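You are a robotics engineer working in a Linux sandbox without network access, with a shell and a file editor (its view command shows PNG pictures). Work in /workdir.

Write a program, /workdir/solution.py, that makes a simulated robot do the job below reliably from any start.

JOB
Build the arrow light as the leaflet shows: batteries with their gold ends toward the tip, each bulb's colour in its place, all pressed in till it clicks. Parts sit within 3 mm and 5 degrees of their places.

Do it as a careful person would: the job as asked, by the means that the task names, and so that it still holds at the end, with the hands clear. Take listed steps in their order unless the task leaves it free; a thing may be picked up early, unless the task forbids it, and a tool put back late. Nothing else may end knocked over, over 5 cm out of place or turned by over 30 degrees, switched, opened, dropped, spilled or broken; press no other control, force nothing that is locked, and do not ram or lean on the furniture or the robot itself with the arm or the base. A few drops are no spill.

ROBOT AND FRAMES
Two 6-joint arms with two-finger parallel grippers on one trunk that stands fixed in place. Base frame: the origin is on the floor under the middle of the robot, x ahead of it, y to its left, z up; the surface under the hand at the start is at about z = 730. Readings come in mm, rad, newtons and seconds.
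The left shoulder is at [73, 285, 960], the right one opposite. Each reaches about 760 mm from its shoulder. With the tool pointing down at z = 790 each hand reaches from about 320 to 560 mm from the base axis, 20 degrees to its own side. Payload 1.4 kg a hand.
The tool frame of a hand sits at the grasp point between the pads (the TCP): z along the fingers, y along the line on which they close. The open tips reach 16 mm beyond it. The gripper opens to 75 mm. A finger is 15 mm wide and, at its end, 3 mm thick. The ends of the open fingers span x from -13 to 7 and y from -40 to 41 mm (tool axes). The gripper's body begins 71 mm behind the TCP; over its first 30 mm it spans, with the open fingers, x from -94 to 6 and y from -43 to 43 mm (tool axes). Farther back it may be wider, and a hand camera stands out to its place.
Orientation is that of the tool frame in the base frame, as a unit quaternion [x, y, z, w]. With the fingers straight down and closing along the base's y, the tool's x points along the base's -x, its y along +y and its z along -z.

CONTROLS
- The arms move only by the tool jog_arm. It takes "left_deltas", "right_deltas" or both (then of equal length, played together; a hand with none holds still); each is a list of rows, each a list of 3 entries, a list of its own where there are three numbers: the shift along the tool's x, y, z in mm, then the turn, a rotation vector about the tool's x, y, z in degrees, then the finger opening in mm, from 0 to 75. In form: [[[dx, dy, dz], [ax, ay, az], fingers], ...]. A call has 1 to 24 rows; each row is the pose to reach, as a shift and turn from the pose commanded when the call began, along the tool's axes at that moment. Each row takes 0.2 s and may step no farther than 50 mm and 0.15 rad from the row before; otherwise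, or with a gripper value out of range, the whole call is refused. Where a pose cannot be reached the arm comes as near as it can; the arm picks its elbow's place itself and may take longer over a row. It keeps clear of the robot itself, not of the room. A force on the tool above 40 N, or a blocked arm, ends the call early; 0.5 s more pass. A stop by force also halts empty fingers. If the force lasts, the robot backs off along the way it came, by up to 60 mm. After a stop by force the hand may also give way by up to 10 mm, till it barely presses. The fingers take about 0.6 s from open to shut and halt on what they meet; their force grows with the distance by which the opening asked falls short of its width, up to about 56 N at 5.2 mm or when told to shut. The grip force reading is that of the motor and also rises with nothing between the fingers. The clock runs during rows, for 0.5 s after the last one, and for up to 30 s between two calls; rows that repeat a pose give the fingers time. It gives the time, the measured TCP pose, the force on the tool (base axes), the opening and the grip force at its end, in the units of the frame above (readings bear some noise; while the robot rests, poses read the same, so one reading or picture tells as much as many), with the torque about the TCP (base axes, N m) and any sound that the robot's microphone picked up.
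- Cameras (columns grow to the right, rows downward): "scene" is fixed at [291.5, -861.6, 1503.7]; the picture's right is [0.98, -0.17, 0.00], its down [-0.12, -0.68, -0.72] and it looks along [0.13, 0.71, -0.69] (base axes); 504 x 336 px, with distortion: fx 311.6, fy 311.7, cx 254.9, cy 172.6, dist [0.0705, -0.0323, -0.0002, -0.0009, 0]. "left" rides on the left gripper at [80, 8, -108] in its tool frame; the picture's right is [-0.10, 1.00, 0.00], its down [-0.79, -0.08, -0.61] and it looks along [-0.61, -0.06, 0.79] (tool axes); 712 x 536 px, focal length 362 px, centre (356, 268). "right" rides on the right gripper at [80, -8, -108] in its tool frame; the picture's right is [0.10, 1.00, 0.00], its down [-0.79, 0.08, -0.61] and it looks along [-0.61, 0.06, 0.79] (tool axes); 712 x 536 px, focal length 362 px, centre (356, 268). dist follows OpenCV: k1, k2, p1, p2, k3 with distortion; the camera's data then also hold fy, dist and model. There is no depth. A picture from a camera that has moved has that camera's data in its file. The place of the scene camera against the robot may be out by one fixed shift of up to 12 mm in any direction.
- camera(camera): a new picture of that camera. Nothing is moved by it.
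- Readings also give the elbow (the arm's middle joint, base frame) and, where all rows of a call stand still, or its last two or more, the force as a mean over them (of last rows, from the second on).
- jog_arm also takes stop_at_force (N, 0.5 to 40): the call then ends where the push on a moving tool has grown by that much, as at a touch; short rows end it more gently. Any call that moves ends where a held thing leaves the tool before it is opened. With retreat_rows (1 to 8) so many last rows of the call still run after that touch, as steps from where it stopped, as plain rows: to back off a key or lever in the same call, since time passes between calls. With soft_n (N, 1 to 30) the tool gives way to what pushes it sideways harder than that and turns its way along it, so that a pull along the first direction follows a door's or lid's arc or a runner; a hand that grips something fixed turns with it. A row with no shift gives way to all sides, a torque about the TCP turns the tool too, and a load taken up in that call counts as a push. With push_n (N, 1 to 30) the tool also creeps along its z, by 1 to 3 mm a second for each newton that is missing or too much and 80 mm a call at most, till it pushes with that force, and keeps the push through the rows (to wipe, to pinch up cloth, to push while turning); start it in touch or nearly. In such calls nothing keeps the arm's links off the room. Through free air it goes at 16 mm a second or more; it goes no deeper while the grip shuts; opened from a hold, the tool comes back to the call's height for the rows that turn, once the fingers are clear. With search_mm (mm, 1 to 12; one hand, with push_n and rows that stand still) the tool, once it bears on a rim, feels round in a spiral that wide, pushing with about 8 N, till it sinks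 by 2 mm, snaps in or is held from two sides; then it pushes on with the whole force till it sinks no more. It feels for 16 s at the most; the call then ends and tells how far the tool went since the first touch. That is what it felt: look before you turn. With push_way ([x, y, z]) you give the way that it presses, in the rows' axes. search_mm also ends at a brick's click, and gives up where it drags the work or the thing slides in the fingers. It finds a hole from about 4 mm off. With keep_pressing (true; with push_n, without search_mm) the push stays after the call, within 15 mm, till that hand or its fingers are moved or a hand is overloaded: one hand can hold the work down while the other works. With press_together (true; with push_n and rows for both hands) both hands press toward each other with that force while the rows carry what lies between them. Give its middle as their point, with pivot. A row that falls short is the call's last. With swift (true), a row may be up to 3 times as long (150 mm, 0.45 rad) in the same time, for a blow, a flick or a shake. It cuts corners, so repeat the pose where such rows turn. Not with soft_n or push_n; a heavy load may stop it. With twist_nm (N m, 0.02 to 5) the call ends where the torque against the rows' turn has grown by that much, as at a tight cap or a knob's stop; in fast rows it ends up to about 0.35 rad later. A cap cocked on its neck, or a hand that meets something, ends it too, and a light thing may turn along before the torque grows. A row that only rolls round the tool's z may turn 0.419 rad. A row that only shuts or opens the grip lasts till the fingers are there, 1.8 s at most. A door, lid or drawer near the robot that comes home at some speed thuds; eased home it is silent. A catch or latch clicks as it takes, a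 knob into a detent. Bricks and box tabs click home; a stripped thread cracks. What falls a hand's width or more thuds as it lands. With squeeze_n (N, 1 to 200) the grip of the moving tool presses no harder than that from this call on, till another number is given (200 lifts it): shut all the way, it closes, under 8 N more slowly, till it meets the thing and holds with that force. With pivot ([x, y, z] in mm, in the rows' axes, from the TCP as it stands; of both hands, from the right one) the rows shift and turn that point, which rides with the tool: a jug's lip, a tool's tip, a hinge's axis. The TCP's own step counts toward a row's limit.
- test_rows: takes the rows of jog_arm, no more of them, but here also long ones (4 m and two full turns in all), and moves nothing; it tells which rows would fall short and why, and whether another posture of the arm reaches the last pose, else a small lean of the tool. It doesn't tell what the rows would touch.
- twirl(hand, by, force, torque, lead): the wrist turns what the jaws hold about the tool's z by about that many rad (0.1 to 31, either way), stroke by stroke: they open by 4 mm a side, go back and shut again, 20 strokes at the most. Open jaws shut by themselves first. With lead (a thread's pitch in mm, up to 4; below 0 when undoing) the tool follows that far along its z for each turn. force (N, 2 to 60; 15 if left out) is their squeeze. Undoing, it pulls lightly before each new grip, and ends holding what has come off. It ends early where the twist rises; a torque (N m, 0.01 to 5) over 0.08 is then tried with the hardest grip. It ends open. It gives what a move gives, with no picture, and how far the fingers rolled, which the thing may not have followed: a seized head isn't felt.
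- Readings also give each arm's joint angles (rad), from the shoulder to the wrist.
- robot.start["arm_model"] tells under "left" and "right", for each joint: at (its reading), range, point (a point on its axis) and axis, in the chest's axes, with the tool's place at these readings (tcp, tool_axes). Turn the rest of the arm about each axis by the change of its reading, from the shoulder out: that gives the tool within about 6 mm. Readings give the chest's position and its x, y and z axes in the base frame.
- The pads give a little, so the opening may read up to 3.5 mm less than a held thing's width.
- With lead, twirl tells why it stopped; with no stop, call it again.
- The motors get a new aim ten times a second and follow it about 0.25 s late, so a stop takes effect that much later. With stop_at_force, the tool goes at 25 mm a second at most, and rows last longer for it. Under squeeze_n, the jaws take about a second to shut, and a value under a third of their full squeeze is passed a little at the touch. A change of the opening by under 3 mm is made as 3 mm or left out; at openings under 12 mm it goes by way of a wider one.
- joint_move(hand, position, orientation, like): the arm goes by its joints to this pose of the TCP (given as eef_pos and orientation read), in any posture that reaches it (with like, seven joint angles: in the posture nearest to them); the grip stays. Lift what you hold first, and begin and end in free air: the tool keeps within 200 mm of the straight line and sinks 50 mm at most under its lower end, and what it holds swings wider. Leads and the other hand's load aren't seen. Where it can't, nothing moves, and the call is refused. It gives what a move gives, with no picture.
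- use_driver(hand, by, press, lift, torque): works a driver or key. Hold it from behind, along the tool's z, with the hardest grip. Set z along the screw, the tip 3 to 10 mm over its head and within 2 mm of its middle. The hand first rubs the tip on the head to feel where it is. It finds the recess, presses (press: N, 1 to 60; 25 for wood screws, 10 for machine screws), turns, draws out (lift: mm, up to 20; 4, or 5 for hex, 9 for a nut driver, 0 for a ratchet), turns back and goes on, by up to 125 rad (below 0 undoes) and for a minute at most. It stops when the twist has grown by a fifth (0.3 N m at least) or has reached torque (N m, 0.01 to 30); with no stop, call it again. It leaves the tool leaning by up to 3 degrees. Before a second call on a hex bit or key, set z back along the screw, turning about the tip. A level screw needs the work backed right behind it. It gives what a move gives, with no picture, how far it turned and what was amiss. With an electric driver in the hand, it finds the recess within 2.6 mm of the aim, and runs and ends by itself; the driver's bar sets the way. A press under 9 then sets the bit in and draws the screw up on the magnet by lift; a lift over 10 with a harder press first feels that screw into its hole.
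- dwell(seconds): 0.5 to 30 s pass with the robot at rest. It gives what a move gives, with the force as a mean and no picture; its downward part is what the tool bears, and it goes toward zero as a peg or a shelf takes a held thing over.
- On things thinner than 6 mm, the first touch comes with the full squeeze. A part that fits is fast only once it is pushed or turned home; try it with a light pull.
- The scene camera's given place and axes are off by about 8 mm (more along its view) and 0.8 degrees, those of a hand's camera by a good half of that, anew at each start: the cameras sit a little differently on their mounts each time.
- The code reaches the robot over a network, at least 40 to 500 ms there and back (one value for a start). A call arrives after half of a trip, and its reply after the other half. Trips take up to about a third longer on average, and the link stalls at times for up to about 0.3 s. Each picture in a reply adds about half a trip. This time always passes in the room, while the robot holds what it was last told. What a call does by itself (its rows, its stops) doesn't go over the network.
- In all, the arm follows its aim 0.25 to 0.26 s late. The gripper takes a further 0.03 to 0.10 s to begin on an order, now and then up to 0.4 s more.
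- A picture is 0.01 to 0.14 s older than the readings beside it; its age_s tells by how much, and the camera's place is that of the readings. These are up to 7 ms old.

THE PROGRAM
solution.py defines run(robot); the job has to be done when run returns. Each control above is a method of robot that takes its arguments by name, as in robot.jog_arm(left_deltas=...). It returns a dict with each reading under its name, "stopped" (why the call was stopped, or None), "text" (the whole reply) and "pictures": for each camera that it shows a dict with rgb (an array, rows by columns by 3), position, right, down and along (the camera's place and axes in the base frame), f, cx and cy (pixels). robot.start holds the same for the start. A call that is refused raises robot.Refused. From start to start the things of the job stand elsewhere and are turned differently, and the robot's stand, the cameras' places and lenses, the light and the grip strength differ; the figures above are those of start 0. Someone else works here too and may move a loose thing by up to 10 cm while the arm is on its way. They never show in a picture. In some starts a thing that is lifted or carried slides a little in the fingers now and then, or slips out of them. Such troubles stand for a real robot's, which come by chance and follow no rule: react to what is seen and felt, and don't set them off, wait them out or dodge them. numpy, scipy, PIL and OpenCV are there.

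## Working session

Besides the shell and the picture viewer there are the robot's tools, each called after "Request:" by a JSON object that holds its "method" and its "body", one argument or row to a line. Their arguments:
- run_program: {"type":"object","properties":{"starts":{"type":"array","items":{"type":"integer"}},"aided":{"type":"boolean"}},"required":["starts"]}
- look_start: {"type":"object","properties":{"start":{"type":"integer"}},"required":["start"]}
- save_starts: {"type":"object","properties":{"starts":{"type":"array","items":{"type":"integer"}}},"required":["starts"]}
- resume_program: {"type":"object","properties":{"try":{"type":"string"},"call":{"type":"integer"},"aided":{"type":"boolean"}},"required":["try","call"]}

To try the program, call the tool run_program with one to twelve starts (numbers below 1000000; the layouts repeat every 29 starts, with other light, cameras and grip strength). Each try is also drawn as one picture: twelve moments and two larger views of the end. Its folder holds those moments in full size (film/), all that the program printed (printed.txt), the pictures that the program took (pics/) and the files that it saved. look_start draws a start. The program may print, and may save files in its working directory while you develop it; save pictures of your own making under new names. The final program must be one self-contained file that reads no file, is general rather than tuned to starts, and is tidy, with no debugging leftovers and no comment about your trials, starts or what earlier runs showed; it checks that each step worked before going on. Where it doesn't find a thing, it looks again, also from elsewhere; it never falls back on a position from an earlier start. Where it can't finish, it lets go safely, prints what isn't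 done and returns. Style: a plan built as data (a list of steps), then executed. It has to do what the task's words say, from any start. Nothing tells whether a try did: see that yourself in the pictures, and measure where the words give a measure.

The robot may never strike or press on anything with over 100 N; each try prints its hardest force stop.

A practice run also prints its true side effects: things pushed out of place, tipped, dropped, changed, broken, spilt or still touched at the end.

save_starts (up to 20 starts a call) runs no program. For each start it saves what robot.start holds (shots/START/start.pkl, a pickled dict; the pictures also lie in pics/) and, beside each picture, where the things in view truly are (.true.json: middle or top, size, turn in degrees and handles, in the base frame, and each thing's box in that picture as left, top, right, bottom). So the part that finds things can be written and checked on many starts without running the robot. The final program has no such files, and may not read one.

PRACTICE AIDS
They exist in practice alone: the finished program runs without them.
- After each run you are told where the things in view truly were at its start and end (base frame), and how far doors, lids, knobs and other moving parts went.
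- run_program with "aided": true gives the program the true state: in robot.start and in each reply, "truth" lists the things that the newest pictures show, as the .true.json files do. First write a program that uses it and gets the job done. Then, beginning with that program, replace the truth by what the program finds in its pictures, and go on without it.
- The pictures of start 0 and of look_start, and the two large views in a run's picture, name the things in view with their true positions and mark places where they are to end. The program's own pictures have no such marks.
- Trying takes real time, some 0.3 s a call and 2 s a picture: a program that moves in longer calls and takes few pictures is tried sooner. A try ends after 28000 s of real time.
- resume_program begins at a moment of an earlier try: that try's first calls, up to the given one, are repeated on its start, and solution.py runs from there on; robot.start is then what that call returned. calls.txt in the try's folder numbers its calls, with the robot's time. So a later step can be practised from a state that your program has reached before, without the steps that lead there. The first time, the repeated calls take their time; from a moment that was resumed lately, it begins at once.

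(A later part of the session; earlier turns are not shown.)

Request:
{"method": "run_program", "body": {
  "starts": [116,117,118,119,120,121,122,123,124,125,126,127],
  "aided": true
}}

```text
start 116: the program ran to its end; ended at 1509 s after 873 calls; force stops 0; side effects: none; picture: runs/052_start116/film.png
truly, at the start (base frame, mm): arrow light case middle [418.0, -65.0, 754.0], turned -168.0 degrees; teal arrow face middle [526.0, 248.0, 760.0], turned -87.0 degrees; white party plaque middle [588.0, -533.0, 746.0], turned 26.0 degrees; black switch knob middle [432.0, 371.0, 749.0], turned -87.0 degrees; blue and gold battery middle [611.0, -339.0, 746.0], turned -54.0 degrees; blue and gold battery middle [383.0, -377.0, 742.0], turned -156.0 degrees; red push-in bulb middle [502.0, -550.0, 743.0], turned -60.0 degrees; yellow push-in bulb middle [435.0, -253.0, 752.0], turned -40.0 degrees; blue push-in bulb middle [372.0, -494.0, 741.0], turned 141.0 degrees; red push-in bulb middle [344.0, -481.0, 741.0], turned 77.0 degrees; yellow push-in bulb middle [379.0, -301.0, 741.0], turned -150.0 degrees; blue push-in bulb middle [604.0, -397.0, 750.0], turned -24.0 degrees; red push-in bulb middle [580.0, -155.0, 741.0], turned 61.0 degrees; yellow push-in bulb middle [503.0, -250.0, 750.0], turned 63.0 degrees; blue push-in bulb middle [514.0, -441.0, 750.0], turned 43.0 degrees; bulb board middle [510.0, -395.0, 741.0], turned -90.0 degrees
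truly, at the end (base frame, mm): arrow light case middle [395.0, -74.0, 754.0], turned -180.0 degrees; teal arrow face middle [396.0, -74.0, 773.0], turned -180.0 degrees; white party plaque middle [460.0, -74.0, 775.0], turned 180.0 degrees; black switch knob middle [343.0, -74.0, 778.0], turned -87.0 degrees; red push-in bulb middle [410.0, -107.0, 781.0], turned -147.0 degrees; yellow push-in bulb middle [460.0, -107.0, 781.0], turned -63.0 degrees; blue push-in bulb middle [346.0, -126.0, 781.0], turned 118.0 degrees; red push-in bulb middle [509.0, -41.0, 781.0], turned -30.0 degrees; yellow push-in bulb middle [290.0, -74.0, 781.0], turned -115.0 degrees; blue push-in bulb middle [510.0, -107.0, 781.0], turned -51.0 degrees; red push-in bulb middle [345.0, -22.0, 781.0], turned -5.0 degrees; yellow push-in bulb middle [459.0, -41.0, 781.0], turned -135.0 degrees; blue push-in bulb middle [409.0, -41.0, 781.0], turned -154.0 degrees; yellow birthday t-shirt middle [300.0, 519.0, 758.0], its own corners (two of the hem, then the upper outer ends) [[237.0, 537.0, 732.0], [266.0, 450.0, 732.0], [296.0, 423.0, 731.0], [256.0, 601.0, 731.0]], the middle of its top edge [400.0, 498.0, 732.0], 20% lying open; bulb board middle [511.0, -396.0, 741.0], turned -90.0 degrees; arrow face board middle [526.0, 250.0, 740.0], turned -87.0 degrees
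battery at the tail: the battery cannot go in as it is held
review []
clicked 13 clock 1509.2 cpu 85

start 117: the program ran to its end; ended at 1724 s after 859 calls; force stops 0; side effects: none; picture: runs/052_start117/film.png
truly, at the start (base frame, mm): arrow light case middle [501.0, -14.0, 754.0], turned -90.0 degrees; teal arrow face middle [517.0, 299.0, 760.0], turned -94.0 degrees; white party plaque middle [464.0, -501.0, 746.0], turned -86.0 degrees; black switch knob middle [438.0, 431.0, 749.0], turned -94.0 degrees; blue and gold battery middle [473.0, -218.0, 746.0], turned -56.0 degrees; blue and gold battery middle [538.0, -392.0, 746.0], turned -161.0 degrees; red push-in bulb middle [620.0, -474.0, 750.0], turned -77.0 degrees; yellow push-in bulb middle [343.0, -487.0, 741.0], turned -25.0 degrees; blue push-in bulb middle [637.0, -412.0, 741.0], turned -49.0 degrees; red push-in bulb middle [480.0, -334.0, 762.0], turned -88.0 degrees; yellow push-in bulb middle [393.0, -426.0, 743.0], turned -148.0 degrees; blue push-in bulb middle [597.0, -322.0, 750.0], turned 112.0 degrees; red push-in bulb middle [478.0, -279.0, 762.0], turned -88.0 degrees; yellow push-in bulb middle [526.0, -443.0, 750.0], turned -85.0 degrees; blue push-in bulb middle [596.0, -254.0, 750.0], turned -99.0 degrees; bulb board middle [509.0, -360.0, 741.0], turned -88.0 degrees
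truly, at the end (base frame, mm): arrow light case middle [370.0, -4.0, 754.0], turned -49.0 degrees; teal arrow face middle [370.0, -4.0, 773.0], turned -48.0 degrees; white party plaque middle [327.0, 45.0, 775.0], turned -48.0 degrees; black switch knob middle [405.0, -43.0, 778.0], turned -156.0 degrees; red push-in bulb middle [364.0, -75.0, 781.0], turned -132.0 degrees; yellow push-in bulb middle [440.0, -83.0, 781.0], turned 87.0 degrees; blue push-in bulb middle [442.0, -6.0, 781.0], turned -154.0 degrees; red push-in bulb middle [385.0, 29.0, 781.0], turned -128.0 degrees; yellow push-in bulb middle [352.0, 67.0, 781.0], turned -164.0 degrees; blue push-in bulb middle [319.0, 104.0, 781.0], turned -115.0 degrees; red push-in bulb middle [270.0, 61.0, 781.0], turned 51.0 degrees; yellow push-in bulb middle [303.0, 23.0, 781.0], turned -172.0 degrees; blue push-in bulb middle [336.0, -15.0, 781.0], turned -138.0 degrees; yellow birthday t-shirt middle [300.0, 569.0, 758.0], its own corners (two of the hem, then the upper outer ends) [[237.0, 587.0, 732.0], [266.0, 500.0, 732.0], [296.0, 473.0, 731.0], [256.0, 651.0, 731.0]], the middle of its top edge [400.0, 548.0, 732.0], 20% lying open; arrow face board middle [517.0, 301.0, 740.0], turned -94.0 degrees; bulb board middle [509.0, -360.0, 741.0], turned -88.0 degrees
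battery at the tail: the battery at the tail does not click
battery at the tail: the battery cannot go in as it is held
blue bulb at the tail: out of reach
review []
clicked 13 clock 1724.1 cpu 72

start 118: the program ran to its end; ended at 1512 s after 880 calls; force stops 0; side effects: none; picture: runs/052_start118/film.png
truly, at the start (base frame, mm): arrow light case middle [477.0, 39.0, 754.0], turned -86.0 degrees; teal arrow face middle [495.0, 372.0, 760.0], turned -83.0 degrees; white party plaque middle [540.0, -380.0, 746.0], turned -90.0 degrees; black switch knob middle [392.0, 488.0, 749.0], turned -83.0 degrees; blue and gold battery middle [569.0, -220.0, 746.0], turned 84.0 degrees; blue and gold battery middle [550.0, -157.0, 746.0], turned 3.0 degrees; red push-in bulb middle [496.0, -540.0, 741.0], turned -158.0 degrees; yellow push-in bulb middle [475.0, -140.0, 743.0], turned 59.0 degrees; blue push-in bulb middle [391.0, -143.0, 741.0], turned -18.0 degrees; red push-in bulb middle [638.0, -222.0, 744.0], turned -60.0 degrees; yellow push-in bulb middle [603.0, -324.0, 750.0], turned 130.0 degrees; blue push-in bulb middle [384.0, -262.0, 743.0], turned -128.0 degrees; red push-in bulb middle [457.0, -456.0, 741.0], turned -121.0 degrees; yellow push-in bulb middle [631.0, -112.0, 741.0], turned -73.0 degrees; blue push-in bulb middle [430.0, -350.0, 762.0], turned -90.0 degrees; arrow face board middle [495.0, 375.0, 740.0], turned -83.0 degrees
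truly, at the end (base frame, mm): arrow light case middle [368.0, 1.0, 754.0], turned -35.0 degrees; teal arrow face middle [368.0, 1.0, 773.0], turned -35.0 degrees; white party plaque middle [316.0, 39.0, 775.0], turned -35.0 degrees; black switch knob middle [411.0, -29.0, 778.0], turned -167.0 degrees; red push-in bulb middle [378.0, -70.0, 781.0], turned 75.0 degrees; yellow push-in bulb middle [334.0, 65.0, 781.0], turned -128.0 degrees; blue push-in bulb middle [438.0, 15.0, 781.0], turned 168.0 degrees; red push-in bulb middle [255.0, 41.0, 781.0], turned -111.0 degrees; yellow push-in bulb middle [454.0, -60.0, 781.0], turned -145.0 degrees; blue push-in bulb middle [294.0, 94.0, 781.0], turned 147.0 degrees; red push-in bulb middle [375.0, 36.0, 781.0], turned -39.0 degrees; yellow push-in bulb middle [296.0, 12.0, 781.0], turned 58.0 degrees; blue push-in bulb middle [337.0, -17.0, 781.0], turned -94.0 degrees; yellow birthday t-shirt middle [300.0, 619.0, 758.0], its own corners (two of the hem, then the upper outer ends) [[237.0, 637.0, 732.0], [266.0, 550.0, 732.0], [296.0, 523.0, 731.0], [256.0, 701.0, 731.0]], the middle of its top edge [400.0, 598.0, 732.0], 20% lying open; arrow face board middle [495.0, 375.0, 740.0], turned -83.0 degrees; bulb board middle [510.0, -295.0, 741.0], turned -90.0 degrees
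review []
clicked 13 clock 1512.1 cpu 73

start 119: the program ran to its end; ended at 1509 s after 868 calls; force stops 0; side effects: none; picture: runs/052_start119/film.png
truly, at the start (base frame, mm): arrow light case middle [509.0, 31.0, 754.0], turned -22.0 degrees; teal arrow face middle [538.0, 354.0, 760.0], turned -95.0 degrees; white party plaque middle [661.0, -368.0, 746.0], turned -179.0 degrees; black switch knob middle [462.0, 489.0, 749.0], turned -95.0 degrees; blue and gold battery middle [527.0, -165.0, 746.0], turned -3.0 degrees; blue and gold battery middle [629.0, -217.0, 746.0], turned 42.0 degrees; red push-in bulb middle [662.0, -420.0, 750.0], turned -81.0 degrees; yellow push-in bulb middle [387.0, -276.0, 741.0], turned 34.0 degrees; blue push-in bulb middle [532.0, -378.0, 762.0], turned -90.0 degrees; red push-in bulb middle [632.0, -310.0, 750.0], turned 116.0 degrees; yellow push-in bulb middle [653.0, -163.0, 750.0], turned -165.0 degrees; blue push-in bulb middle [428.0, -431.0, 741.0], turned -149.0 degrees; red push-in bulb middle [425.0, -165.0, 741.0], turned 114.0 degrees; yellow push-in bulb middle [550.0, -523.0, 741.0], turned 153.0 degrees; blue push-in bulb middle [412.0, -359.0, 741.0], turned 173.0 degrees; arrow face board middle [538.0, 356.0, 740.0], turned -95.0 degrees
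truly, at the end (base frame, mm): arrow light case middle [367.0, 3.0, 754.0], turned -36.0 degrees; teal arrow face middle [366.0, 3.0, 773.0], turned -36.0 degrees; white party plaque middle [313.0, 41.0, 775.0], turned -36.0 degrees; black switch knob middle [409.0, -28.0, 778.0], turned -175.0 degrees; red push-in bulb middle [255.0, 44.0, 781.0], turned -133.0 degrees; yellow push-in bulb middle [334.0, 68.0, 781.0], turned -35.0 degrees; blue push-in bulb middle [437.0, 16.0, 781.0], turned -116.0 degrees; red push-in bulb middle [376.0, -68.0, 781.0], turned 90.0 degrees; yellow push-in bulb middle [295.0, 14.0, 781.0], turned -153.0 degrees; blue push-in bulb middle [335.0, -15.0, 781.0], turned -94.0 degrees; red push-in bulb middle [374.0, 38.0, 781.0], turned -123.0 degrees; yellow push-in bulb middle [452.0, -59.0, 781.0], turned 104.0 degrees; blue push-in bulb middle [293.0, 97.0, 781.0], turned 24.0 degrees; yellow birthday t-shirt middle [350.0, 619.0, 758.0], its own corners (two of the hem, then the upper outer ends) [[287.0, 637.0, 732.0], [316.0, 550.0, 732.0], [346.0, 523.0, 731.0], [306.0, 701.0, 731.0]], the middle of its top edge [450.0, 598.0, 732.0], 20% lying open; arrow face board middle [538.0, 356.0, 740.0], turned -95.0 degrees; bulb board middle [560.0, -295.0, 741.0], turned -90.0 degrees
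battery at the tail: the battery at the tail does not click
review []
clicked 13 clock 1509.0 cpu 80

start 120: the program ran to its end; ended at 1381 s after 834 calls; force stops 1, the hardest at 40 N; side effects: none; picture: runs/052_start120/film.png
truly, at the start (base frame, mm): arrow light case middle [476.0, -109.0, 754.0], turned 0.0 degrees; teal arrow face middle [462.0, 246.0, 760.0], turned -95.0 degrees; white party plaque middle [540.0, -480.0, 746.0], turned -90.0 degrees; black switch knob middle [386.0, 381.0, 749.0], turned -95.0 degrees; blue and gold battery middle [479.0, -346.0, 746.0], turned 11.0 degrees; blue and gold battery middle [633.0, -425.0, 737.0], turned -98.0 degrees; red push-in bulb middle [347.0, -499.0, 741.0], turned -130.0 degrees; yellow push-in bulb middle [430.0, -285.0, 762.0], turned -90.0 degrees; blue push-in bulb middle [468.0, -588.0, 741.0], turned -127.0 degrees; red push-in bulb middle [485.0, -271.0, 750.0], turned -31.0 degrees; yellow push-in bulb middle [430.0, -395.0, 762.0], turned -90.0 degrees; blue push-in bulb middle [574.0, -311.0, 750.0], turned 176.0 degrees; red push-in bulb middle [595.0, -488.0, 750.0], turned 153.0 degrees; yellow push-in bulb middle [578.0, -372.0, 752.0], turned 180.0 degrees; blue push-in bulb middle [581.0, -430.0, 750.0], turned 141.0 degrees; arrow face board middle [463.0, 249.0, 740.0], turned -95.0 degrees
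truly, at the end (base frame, mm): arrow light case middle [357.0, -62.0, 754.0], turned 48.0 degrees; teal arrow face middle [356.0, -62.0, 773.0], turned 48.0 degrees; white party plaque middle [313.0, -110.0, 775.0], turned 48.0 degrees; black switch knob middle [392.0, -23.0, 778.0], turned -162.0 degrees; red push-in bulb middle [428.0, -60.0, 781.0], turned 11.0 degrees; yellow push-in bulb middle [289.0, -88.0, 781.0], turned 115.0 degrees; blue push-in bulb middle [351.0, 9.0, 781.0], turned 92.0 degrees; red push-in bulb middle [322.0, -51.0, 781.0], turned -110.0 degrees; yellow push-in bulb middle [338.0, -132.0, 781.0], turned -37.0 degrees; blue push-in bulb middle [255.0, -125.0, 781.0], turned -137.0 degrees; red push-in bulb middle [304.0, -169.0, 781.0], turned -120.0 degrees; yellow push-in bulb middle [427.0, 16.0, 781.0], turned 156.0 degrees; blue push-in bulb middle [371.0, -95.0, 781.0], turned 19.0 degrees; yellow birthday t-shirt middle [300.0, 519.0, 758.0], its own corners (two of the hem, then the upper outer ends) [[237.0, 537.0, 732.0], [266.0, 450.0, 732.0], [296.0, 423.0, 731.0], [256.0, 601.0, 731.0]], the middle of its top edge [400.0, 498.0, 732.0], 20% lying open; arrow face board middle [463.0, 249.0, 740.0], turned -95.0 degrees
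review []
clicked 13 clock 1380.6 cpu 83

start 121: the program ran to its end; ended at 1499 s after 916 calls; force stops 0; side effects: none; picture: runs/052_start121/film.png
truly, at the start (base frame, mm): arrow light case middle [445.0, 3.0, 754.0], turned 171.0 degrees; teal arrow face middle [526.0, 302.0, 760.0], turned -95.0 degrees; white party plaque middle [494.0, -450.0, 746.0], turned 28.0 degrees; black switch knob middle [449.0, 436.0, 749.0], turned -95.0 degrees; blue and gold battery middle [570.0, -186.0, 737.0], turned 168.0 degrees; blue and gold battery middle [540.0, -320.0, 750.0], turned -90.0 degrees; red push-in bulb middle [605.0, -291.0, 750.0], turned -102.0 degrees; yellow push-in bulb middle [375.0, -246.0, 743.0], turned 151.0 degrees; blue push-in bulb middle [363.0, -472.0, 741.0], turned 180.0 degrees; red push-in bulb middle [609.0, -453.0, 750.0], turned 146.0 degrees; yellow push-in bulb middle [389.0, -349.0, 743.0], turned -110.0 degrees; blue push-in bulb middle [474.0, -207.0, 750.0], turned 127.0 degrees; red push-in bulb middle [482.0, -263.0, 762.0], turned -90.0 degrees; yellow push-in bulb middle [657.0, -228.0, 741.0], turned 20.0 degrees; blue push-in bulb middle [579.0, -351.0, 750.0], turned 132.0 degrees; bulb board middle [510.0, -345.0, 741.0], turned -90.0 degrees
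truly, at the end (base frame, mm): arrow light case middle [384.0, -23.0, 754.0], turned 108.0 degrees; teal arrow face middle [385.0, -22.0, 773.0], turned 108.0 degrees; white party plaque middle [405.0, -83.0, 775.0], turned 108.0 degrees; black switch knob middle [368.0, 27.0, 778.0], turned -104.0 degrees; red push-in bulb middle [451.0, -121.0, 781.0], turned -156.0 degrees; yellow push-in bulb middle [436.0, -74.0, 781.0], turned 128.0 degrees; blue push-in bulb middle [320.0, 9.0, 781.0], turned 96.0 degrees; red push-in bulb middle [357.0, -46.0, 781.0], turned 164.0 degrees; yellow push-in bulb middle [352.0, 78.0, 781.0], turned 151.0 degrees; blue push-in bulb middle [388.0, -142.0, 781.0], turned 130.0 degrees; red push-in bulb middle [419.0, 41.0, 781.0], turned 32.0 degrees; yellow push-in bulb middle [373.0, -94.0, 781.0], turned -18.0 degrees; blue push-in bulb middle [420.0, -26.0, 781.0], turned 64.0 degrees; yellow birthday t-shirt middle [300.0, 569.0, 758.0], its own corners (two of the hem, then the upper outer ends) [[237.0, 587.0, 732.0], [266.0, 500.0, 732.0], [296.0, 473.0, 731.0], [256.0, 651.0, 731.0]], the middle of its top edge [400.0, 548.0, 732.0], 20% lying open; arrow face board middle [526.0, 304.0, 740.0], turned -95.0 degrees; bulb board middle [510.0, -345.0, 741.0], turned -90.0 degrees
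battery in the middle: stopped in row 3 (right hand): the held thing left the tool; the commanded pose is now the measured one
review []
clicked 13 clock 1499.3 cpu 86

start 122: the program ran to its end; ended at 1585 s after 900 calls; force stops 0; side effects: none; picture: runs/052_start122/film.png
truly, at the start (base frame, mm): arrow light case middle [462.0, -81.0, 754.0], turned -10.0 degrees; teal arrow face middle [486.0, 252.0, 760.0], turned -99.0 degrees; white party plaque middle [540.0, -480.0, 746.0], turned -90.0 degrees; black switch knob middle [420.0, 392.0, 749.0], turned -99.0 degrees; blue and gold battery middle [617.0, -356.0, 746.0], turned -170.0 degrees; blue and gold battery middle [560.0, -271.0, 746.0], turned 135.0 degrees; red push-in bulb middle [608.0, -289.0, 750.0], turned -168.0 degrees; yellow push-in bulb middle [471.0, -539.0, 750.0], turned -139.0 degrees; blue push-in bulb middle [415.0, -581.0, 741.0], turned -74.0 degrees; red push-in bulb middle [420.0, -212.0, 743.0], turned 35.0 degrees; yellow push-in bulb middle [599.0, -417.0, 750.0], turned -2.0 degrees; blue push-in bulb middle [334.0, -384.0, 741.0], turned 21.0 degrees; red push-in bulb middle [710.0, -457.0, 741.0], turned 72.0 degrees; yellow push-in bulb middle [359.0, -454.0, 741.0], turned 178.0 degrees; blue push-in bulb middle [581.0, -483.0, 750.0], turned 110.0 degrees; arrow face board middle [487.0, 255.0, 740.0], turned -99.0 degrees
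truly, at the end (base frame, mm): arrow light case middle [367.0, -5.0, 754.0], turned -36.0 degrees; teal arrow face middle [368.0, -6.0, 773.0], turned -36.0 degrees; white party plaque middle [316.0, 32.0, 775.0], turned -36.0 degrees; black switch knob middle [409.0, -36.0, 778.0], turned 131.0 degrees; red push-in bulb middle [255.0, 36.0, 781.0], turned -123.0 degrees; yellow push-in bulb middle [335.0, 60.0, 781.0], turned 86.0 degrees; blue push-in bulb middle [438.0, 7.0, 781.0], turned -173.0 degrees; red push-in bulb middle [375.0, 30.0, 781.0], turned 14.0 degrees; yellow push-in bulb middle [296.0, 6.0, 781.0], turned -143.0 degrees; blue push-in bulb middle [294.0, 89.0, 781.0], turned -37.0 degrees; red push-in bulb middle [376.0, -76.0, 781.0], turned -16.0 degrees; yellow push-in bulb middle [452.0, -68.0, 781.0], turned 39.0 degrees; blue push-in bulb middle [336.0, -23.0, 781.0], turned -125.0 degrees; yellow birthday t-shirt middle [300.0, 519.0, 758.0], its own corners (two of the hem, then the upper outer ends) [[237.0, 537.0, 732.0], [266.0, 450.0, 732.0], [296.0, 423.0, 731.0], [256.0, 601.0, 731.0]], the middle of its top edge [400.0, 498.0, 732.0], 20% lying open; arrow face board middle [487.0, 255.0, 740.0], turned -99.0 degrees
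review []
clicked 13 clock 1585.1 cpu 73

start 123: the program ran to its end; ended at 1692 s after 854 calls; force stops 0; side effects: none; picture: runs/052_start123/film.png
truly, at the start (base frame, mm): arrow light case middle [500.0, 181.0, 754.0], turned -90.0 degrees; teal arrow face middle [489.0, 493.0, 760.0], turned -86.0 degrees; white party plaque middle [544.0, -230.0, 746.0], turned -89.0 degrees; black switch knob middle [393.0, 614.0, 749.0], turned -86.0 degrees; blue and gold battery middle [665.0, -86.0, 737.0], turned 43.0 degrees; blue and gold battery middle [571.0, 21.0, 737.0], turned 177.0 degrees; red push-in bulb middle [424.0, -334.0, 741.0], turned -81.0 degrees; yellow push-in bulb middle [472.0, 35.0, 741.0], turned 71.0 degrees; blue push-in bulb middle [485.0, -229.0, 762.0], turned -89.0 degrees; red push-in bulb middle [484.0, -119.0, 762.0], turned -89.0 degrees; yellow push-in bulb middle [593.0, -112.0, 750.0], turned -155.0 degrees; blue push-in bulb middle [399.0, -111.0, 750.0], turned 114.0 degrees; red push-in bulb middle [591.0, -209.0, 750.0], turned -61.0 degrees; yellow push-in bulb middle [387.0, -40.0, 743.0], turned -129.0 degrees; blue push-in bulb middle [585.0, -271.0, 750.0], turned 151.0 degrees; arrow face board middle [489.0, 495.0, 740.0], turned -86.0 degrees
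truly, at the end (base frame, mm): arrow light case middle [340.0, 60.0, 754.0], turned 60.0 degrees; teal arrow face middle [340.0, 60.0, 773.0], turned 60.0 degrees; white party plaque middle [308.0, 4.0, 775.0], turned 60.0 degrees; black switch knob middle [367.0, 106.0, 778.0], turned -164.0 degrees; red push-in bulb middle [304.0, 64.0, 781.0], turned -8.0 degrees; yellow push-in bulb middle [336.0, -12.0, 781.0], turned 121.0 degrees; blue push-in bulb middle [254.0, -22.0, 781.0], turned -17.0 degrees; red push-in bulb middle [410.0, 77.0, 781.0], turned -128.0 degrees; yellow push-in bulb middle [279.0, 21.0, 781.0], turned -102.0 degrees; blue push-in bulb middle [320.0, 129.0, 781.0], turned -101.0 degrees; red push-in bulb middle [311.0, -55.0, 781.0], turned -76.0 degrees; yellow push-in bulb middle [393.0, 151.0, 781.0], turned 174.0 degrees; blue push-in bulb middle [362.0, 31.0, 781.0], turned -74.0 degrees; arrow face board middle [489.0, 496.0, 740.0], turned -86.0 degrees; yellow birthday t-shirt middle [300.0, 769.0, 758.0], its own corners (two of the hem, then the upper outer ends) [[237.0, 787.0, 732.0], [266.0, 700.0, 732.0], [296.0, 673.0, 731.0], [256.0, 851.0, 731.0]], the middle of its top edge [400.0, 748.0, 732.0], 20% lying open; bulb board middle [512.0, -146.0, 741.0], turned -89.0 degrees
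review []
clicked 13 clock 1691.4 cpu 76

start 124: the program ran to its end; ended at 1354 s after 780 calls; force stops 0; side effects: none; picture: runs/052_start124/film.png
truly, at the start (base frame, mm): arrow light case middle [413.0, -64.0, 754.0], turned 161.0 degrees; teal arrow face middle [496.0, 261.0, 760.0], turned -89.0 degrees; white party plaque middle [540.0, -480.0, 746.0], turned -90.0 degrees; blue and gold battery middle [511.0, -340.0, 746.0], turned 17.0 degrees; blue and gold battery middle [359.0, -485.0, 737.0], turned -139.0 degrees; red push-in bulb middle [603.0, -392.0, 750.0], turned 150.0 degrees; yellow push-in bulb middle [598.0, -504.0, 750.0], turned -175.0 degrees; blue push-in bulb middle [496.0, -261.0, 750.0], turned -12.0 degrees; red push-in bulb middle [592.0, -337.0, 750.0], turned -51.0 degrees; yellow push-in bulb middle [474.0, -547.0, 744.0], turned -148.0 degrees; blue push-in bulb middle [416.0, -234.0, 743.0], turned 61.0 degrees; red push-in bulb middle [657.0, -280.0, 741.0], turned -7.0 degrees; yellow push-in bulb middle [386.0, -323.0, 741.0], turned 60.0 degrees; blue push-in bulb middle [348.0, -383.0, 741.0], turned -87.0 degrees; arrow face board middle [496.0, 264.0, 740.0], turned -89.0 degrees; bulb board middle [510.0, -395.0, 741.0], turned -90.0 degrees
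truly, at the end (base frame, mm): arrow light case middle [417.0, -61.0, 754.0], turned 120.0 degrees; teal arrow face middle [417.0, -61.0, 773.0], turned 120.0 degrees; white party plaque middle [450.0, -117.0, 775.0], turned 120.0 degrees; black switch knob middle [390.0, -15.0, 778.0], turned -97.0 degrees; red push-in bulb middle [437.0, 8.0, 781.0], turned -29.0 degrees; yellow push-in bulb middle [477.0, -100.0, 781.0], turned -82.0 degrees; blue push-in bulb middle [452.0, -57.0, 781.0], turned 11.0 degrees; red push-in bulb middle [502.0, -143.0, 781.0], turned 170.0 degrees; yellow push-in bulb middle [364.0, 31.0, 781.0], turned -128.0 degrees; blue push-in bulb middle [347.0, -44.0, 781.0], turned -167.0 degrees; red push-in bulb middle [395.0, -90.0, 781.0], turned -76.0 degrees; yellow push-in bulb middle [420.0, -133.0, 781.0], turned -152.0 degrees; blue push-in bulb middle [445.0, -176.0, 781.0], turned 77.0 degrees; yellow birthday t-shirt middle [300.0, 519.0, 758.0], its own corners (two of the hem, then the upper outer ends) [[237.0, 537.0, 732.0], [266.0, 450.0, 732.0], [296.0, 423.0, 731.0], [256.0, 601.0, 731.0]], the middle of its top edge [400.0, 498.0, 732.0], 20% lying open; bulb board middle [508.0, -393.0, 741.0], turned -92.0 degrees; arrow face board middle [496.0, 264.0, 740.0], turned -89.0 degrees
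review []
clicked 13 clock 1353.8 cpu 77

start 125: the program ran to its end; ended at 1652 s after 914 calls; force stops 1, the hardest at 40 N; side effects: none; picture: runs/052_start125/film.png
truly, at the start (base frame, mm): arrow light case middle [474.0, -51.0, 754.0], turned -1.0 degrees; teal arrow face middle [484.0, 296.0, 760.0], turned -100.0 degrees; white party plaque middle [540.0, -430.0, 746.0], turned -90.0 degrees; black switch knob middle [420.0, 438.0, 749.0], turned -100.0 degrees; blue and gold battery middle [507.0, -195.0, 745.0], turned -91.0 degrees; blue and gold battery middle [596.0, -437.0, 746.0], turned 150.0 degrees; red push-in bulb middle [430.0, -455.0, 762.0], turned -90.0 degrees; yellow push-in bulb middle [535.0, -163.0, 743.0], turned 54.0 degrees; blue push-in bulb middle [364.0, -194.0, 741.0], turned -169.0 degrees; red push-in bulb middle [636.0, -373.0, 741.0], turned -59.0 degrees; yellow push-in bulb middle [576.0, -519.0, 741.0], turned -150.0 degrees; blue push-in bulb middle [585.0, -252.0, 750.0], turned 42.0 degrees; red push-in bulb middle [398.0, -378.0, 750.0], turned 108.0 degrees; yellow push-in bulb middle [589.0, -301.0, 750.0], turned 145.0 degrees; blue push-in bulb middle [490.0, -501.0, 743.0], turned -37.0 degrees; arrow face board middle [484.0, 299.0, 740.0], turned -100.0 degrees
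truly, at the end (base frame, mm): arrow light case middle [370.0, -3.0, 754.0], turned -36.0 degrees; teal arrow face middle [371.0, -3.0, 773.0], turned -36.0 degrees; white party plaque middle [319.0, 35.0, 775.0], turned -36.0 degrees; black switch knob middle [413.0, -33.0, 778.0], turned -171.0 degrees; red push-in bulb middle [380.0, -74.0, 781.0], turned -20.0 degrees; yellow push-in bulb middle [299.0, 8.0, 781.0], turned 74.0 degrees; blue push-in bulb middle [441.0, 11.0, 781.0], turned -76.0 degrees; red push-in bulb middle [378.0, 33.0, 781.0], turned -47.0 degrees; yellow push-in bulb middle [456.0, -64.0, 781.0], turned 69.0 degrees; blue push-in bulb middle [339.0, -21.0, 781.0], turned -99.0 degrees; red push-in bulb middle [258.0, 38.0, 781.0], turned 131.0 degrees; yellow push-in bulb middle [337.0, 62.0, 781.0], turned -129.0 degrees; blue push-in bulb middle [297.0, 91.0, 781.0], turned -171.0 degrees; yellow birthday t-shirt middle [300.0, 569.0, 758.0], its own corners (two of the hem, then the upper outer ends) [[237.0, 587.0, 732.0], [266.0, 500.0, 732.0], [296.0, 473.0, 731.0], [256.0, 651.0, 731.0]], the middle of its top edge [400.0, 548.0, 732.0], 20% lying open; arrow face board middle [484.0, 299.0, 740.0], turned -100.0 degrees; bulb board middle [510.0, -345.0, 741.0], turned -90.0 degrees
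battery at the tail: the battery at the tail does not click
review []
clicked 13 clock 1651.9 cpu 85

start 126: the program ran to its end; ended at 2036 s after 946 calls; force stops 1, the hardest at 40 N; side effects: none; picture: runs/052_start126/film.png
truly, at the start (base frame, mm): arrow light case middle [556.0, -63.0, 754.0], turned -91.0 degrees; teal arrow face middle [533.0, 246.0, 760.0], turned -90.0 degrees; white party plaque middle [652.0, -395.0, 746.0], turned -109.0 degrees; black switch knob middle [523.0, 419.0, 740.0], turned 88.0 degrees; blue and gold battery middle [563.0, -404.0, 746.0], turned -179.0 degrees; blue and gold battery middle [433.0, -493.0, 737.0], turned 72.0 degrees; red push-in bulb middle [565.0, -472.0, 750.0], turned -127.0 degrees; yellow push-in bulb middle [553.0, -526.0, 750.0], turned 176.0 degrees; blue push-in bulb middle [639.0, -501.0, 750.0], turned -110.0 degrees; red push-in bulb middle [532.0, -368.0, 762.0], turned -90.0 degrees; yellow push-in bulb middle [419.0, -248.0, 741.0], turned 179.0 degrees; blue push-in bulb middle [480.0, -340.0, 762.0], turned -90.0 degrees; red push-in bulb middle [515.0, -272.0, 750.0], turned 19.0 degrees; yellow push-in bulb middle [633.0, -577.0, 741.0], turned -62.0 degrees; blue push-in bulb middle [648.0, -250.0, 750.0], turned -10.0 degrees; bulb board middle [560.0, -395.0, 741.0], turned -90.0 degrees
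truly, at the end (base frame, mm): arrow light case middle [366.0, 14.0, 754.0], turned -48.0 degrees; teal arrow face middle [367.0, 15.0, 773.0], turned -48.0 degrees; white party plaque middle [324.0, 63.0, 775.0], turned -49.0 degrees; black switch knob middle [401.0, -25.0, 778.0], turned -19.0 degrees; red push-in bulb middle [266.0, 78.0, 781.0], turned 178.0 degrees; yellow push-in bulb middle [348.0, 84.0, 781.0], turned -178.0 degrees; blue push-in bulb middle [332.0, 3.0, 781.0], turned 35.0 degrees; red push-in bulb middle [381.0, 47.0, 781.0], turned 9.0 degrees; yellow push-in bulb middle [299.0, 41.0, 781.0], turned -80.0 degrees; blue push-in bulb middle [315.0, 122.0, 781.0], turned -93.0 degrees; red push-in bulb middle [360.0, -57.0, 781.0], turned -47.0 degrees; yellow push-in bulb middle [436.0, -65.0, 781.0], turned -18.0 degrees; blue push-in bulb middle [438.0, 12.0, 781.0], turned 146.0 degrees; yellow birthday t-shirt middle [350.0, 519.0, 758.0], its own corners (two of the hem, then the upper outer ends) [[287.0, 537.0, 732.0], [316.0, 450.0, 732.0], [346.0, 423.0, 731.0], [306.0, 601.0, 731.0]], the middle of its top edge [450.0, 498.0, 732.0], 20% lying open; arrow face board middle [533.0, 249.0, 740.0], turned -90.0 degrees
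knob: the knob is not where it was
blue bulb on the wing: the blue is not where it was
review []
clicked 13 clock 2035.3 cpu 101

start 127: the program ran to its end; ended at 1579 s after 883 calls; force stops 0; side effects: none; picture: runs/052_start127/film.png
truly, at the start (base frame, mm): arrow light case middle [501.0, -8.0, 754.0], turned 179.0 degrees; teal arrow face middle [572.0, 293.0, 760.0], turned -86.0 degrees; white party plaque middle [610.0, -499.0, 743.0], turned -177.0 degrees; black switch knob middle [475.0, 413.0, 749.0], turned -86.0 degrees; blue and gold battery middle [570.0, -410.0, 746.0], turned 81.0 degrees; blue and gold battery middle [660.0, -448.0, 746.0], turned -22.0 degrees; red push-in bulb middle [499.0, -569.0, 741.0], turned 110.0 degrees; yellow push-in bulb middle [632.0, -159.0, 741.0], turned -9.0 degrees; blue push-in bulb middle [532.0, -428.0, 762.0], turned -90.0 degrees; red push-in bulb middle [495.0, -117.0, 741.0], turned -63.0 degrees; yellow push-in bulb middle [641.0, -357.0, 750.0], turned -110.0 degrees; blue push-in bulb middle [441.0, -353.0, 743.0], turned -58.0 degrees; red push-in bulb middle [506.0, -190.0, 744.0], turned 159.0 degrees; yellow push-in bulb middle [417.0, -406.0, 741.0], turned 94.0 degrees; blue push-in bulb middle [586.0, -279.0, 750.0], turned 114.0 degrees; bulb board middle [560.0, -345.0, 741.0], turned -90.0 degrees
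truly, at the end (base frame, mm): arrow light case middle [388.0, -40.0, 754.0], turned 97.0 degrees; teal arrow face middle [389.0, -40.0, 773.0], turned 97.0 degrees; white party plaque middle [396.0, -104.0, 775.0], turned 97.0 degrees; black switch knob middle [382.0, 12.0, 778.0], turned -79.0 degrees; red push-in bulb middle [434.0, 15.0, 781.0], turned -35.0 degrees; yellow push-in bulb middle [376.0, 65.0, 781.0], turned -10.0 degrees; blue push-in bulb middle [369.0, -158.0, 781.0], turned -100.0 degrees; red push-in bulb middle [434.0, -150.0, 781.0], turned -156.0 degrees; yellow push-in bulb middle [429.0, -100.0, 781.0], turned -157.0 degrees; blue push-in bulb middle [423.0, -51.0, 781.0], turned 121.0 degrees; red push-in bulb middle [357.0, -58.0, 781.0], turned -161.0 degrees; yellow push-in bulb middle [363.0, -108.0, 781.0], turned 145.0 degrees; blue push-in bulb middle [331.0, 3.0, 781.0], turned -110.0 degrees; yellow birthday t-shirt middle [350.0, 569.0, 758.0], its own corners (two of the hem, then the upper outer ends) [[287.0, 587.0, 732.0], [316.0, 500.0, 732.0], [346.0, 473.0, 731.0], [306.0, 651.0, 731.0]], the middle of its top edge [450.0, 548.0, 732.0], 20% lying open; arrow face board middle [572.0, 294.0, 740.0], turned -85.0 degrees
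review []
clicked 13 clock 1579.2 cpu 87
```

```bash
cd /workdir && cat f.sh && cat cfg.py && ./f.sh && python3 unused.py; md5sum solution.py final_v1.py; wc solution.py; diff solution.py final_v1.py; cat chk2.py; cat bat.py
```

```text
#!/bin/bash
# final build
cd /workdir; python3 - <<'PY'
parts=[open(f'src/{n}.py').read().strip('\n') for n in 'kin vis shapes cal arm see parts plan job'.split()]
open('solution.py','w').write('\n\n\n'.join(parts)+'\n')
PY
last=99
unused attr __doc__ 1477
unused attr __doc__ 1666
unused attr __doc__ 1691
2519 lines; longest 140 over 140: 0
76736281aca22354a1d836ef7b283518  solution.py
8f459466533b2be1fc7c87263864dedf  final_v1.py
  2518  16241 125798 solution.py
721c721
< CLEAR, HEAVY = TABLE + 90, 5.
---
> CLEAR = TABLE + 90
839,841c839
<         """Follows joint angles, each joint led in the way that it moves.
< 
<         Under a heavy load the last aim only bears it, since an aim that stays far ahead counts as a blocked arm."""
---
>         """Follows joint angles, each joint led in the way that it moves."""
847,848c845
<         rest = [q + self.lead(q, np.where(way * self.sag(q) > 0, 0, way))] if self.burden[0] > HEAVY else []
<         return self.play(aims + aims[-1:] * hold + rest)
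---
>         return self.play(aims + aims[-1:] * hold)
import numpy as np
SE={'r':[(-114.5,-33),(-14.5,33),(49.5,-52)],'y':[(-64.5,33),(-64.5,-33),(105.5,0)],'b':[(-114.5,33),(-14.5,-33),(49.5,52)],'k':[(52.5,0)],'p':[(-64.5,0)],'f':[(0,0)]}
def check(name,case,text):
    cx,cy,yaw=case; items=[(t.split()[0],np.array(t.split()[1:3],float)) for t in text.split(';')]
    def errs(y):
        a=np.radians(y);R=np.array([[np.cos(a),np.sin(a)],[-np.sin(a),np.cos(a)]]);out=[];used=set()
        for k,p in items:
            d=[np.linalg.norm(R@(p-[cx,cy])-s) for s in SE[k]];used.add((k,int(np.argmin(d))));out.append(min(d))
        return max(out),len(used)
    print(name,'worst %.1f mm, %d distinct seats'%min(errs(yaw+d) for d in np.linspace(-.5,.5,11)))
import cv2,json,glob,sys,numpy as np
from dv import grid
ims=[]
for d in sorted(glob.glob(f'/workdir/runs/{sys.argv[1]}_start*')):
    F=sorted((f for f in glob.glob(d+'/pics/*.png') if '/000_' not in f),key=lambda f:int(f.split('/')[-1].split('_')[0]))
    # the last right-hand picture before the left hand takes the face
    hands=[f.split('_')[-1][:-4] for f in F]
    i=next(i for i in range(18,len(F)) if hands[i]=='left' and hands[i-1]=='right')
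    f=F[i-1]; im=cv2.imread(f)[...,::-1][0:330,156:556].copy()
    cv2.putText(im,d[-3:]+' '+f.split('/')[-1][:3],(5,22),0,.7,(255,0,0),2); ims.append(im)
grid(ims,4)
```

```bash
cd /workdir && cp solution.py final_v2.py && python3 -c "import ast;ast.parse(open('solution.py').read())" && grep -n -i -E "truth|start [0-9]|debug|open\(|imwrite|trial" solution.py | head
```

```text
(no output)
```

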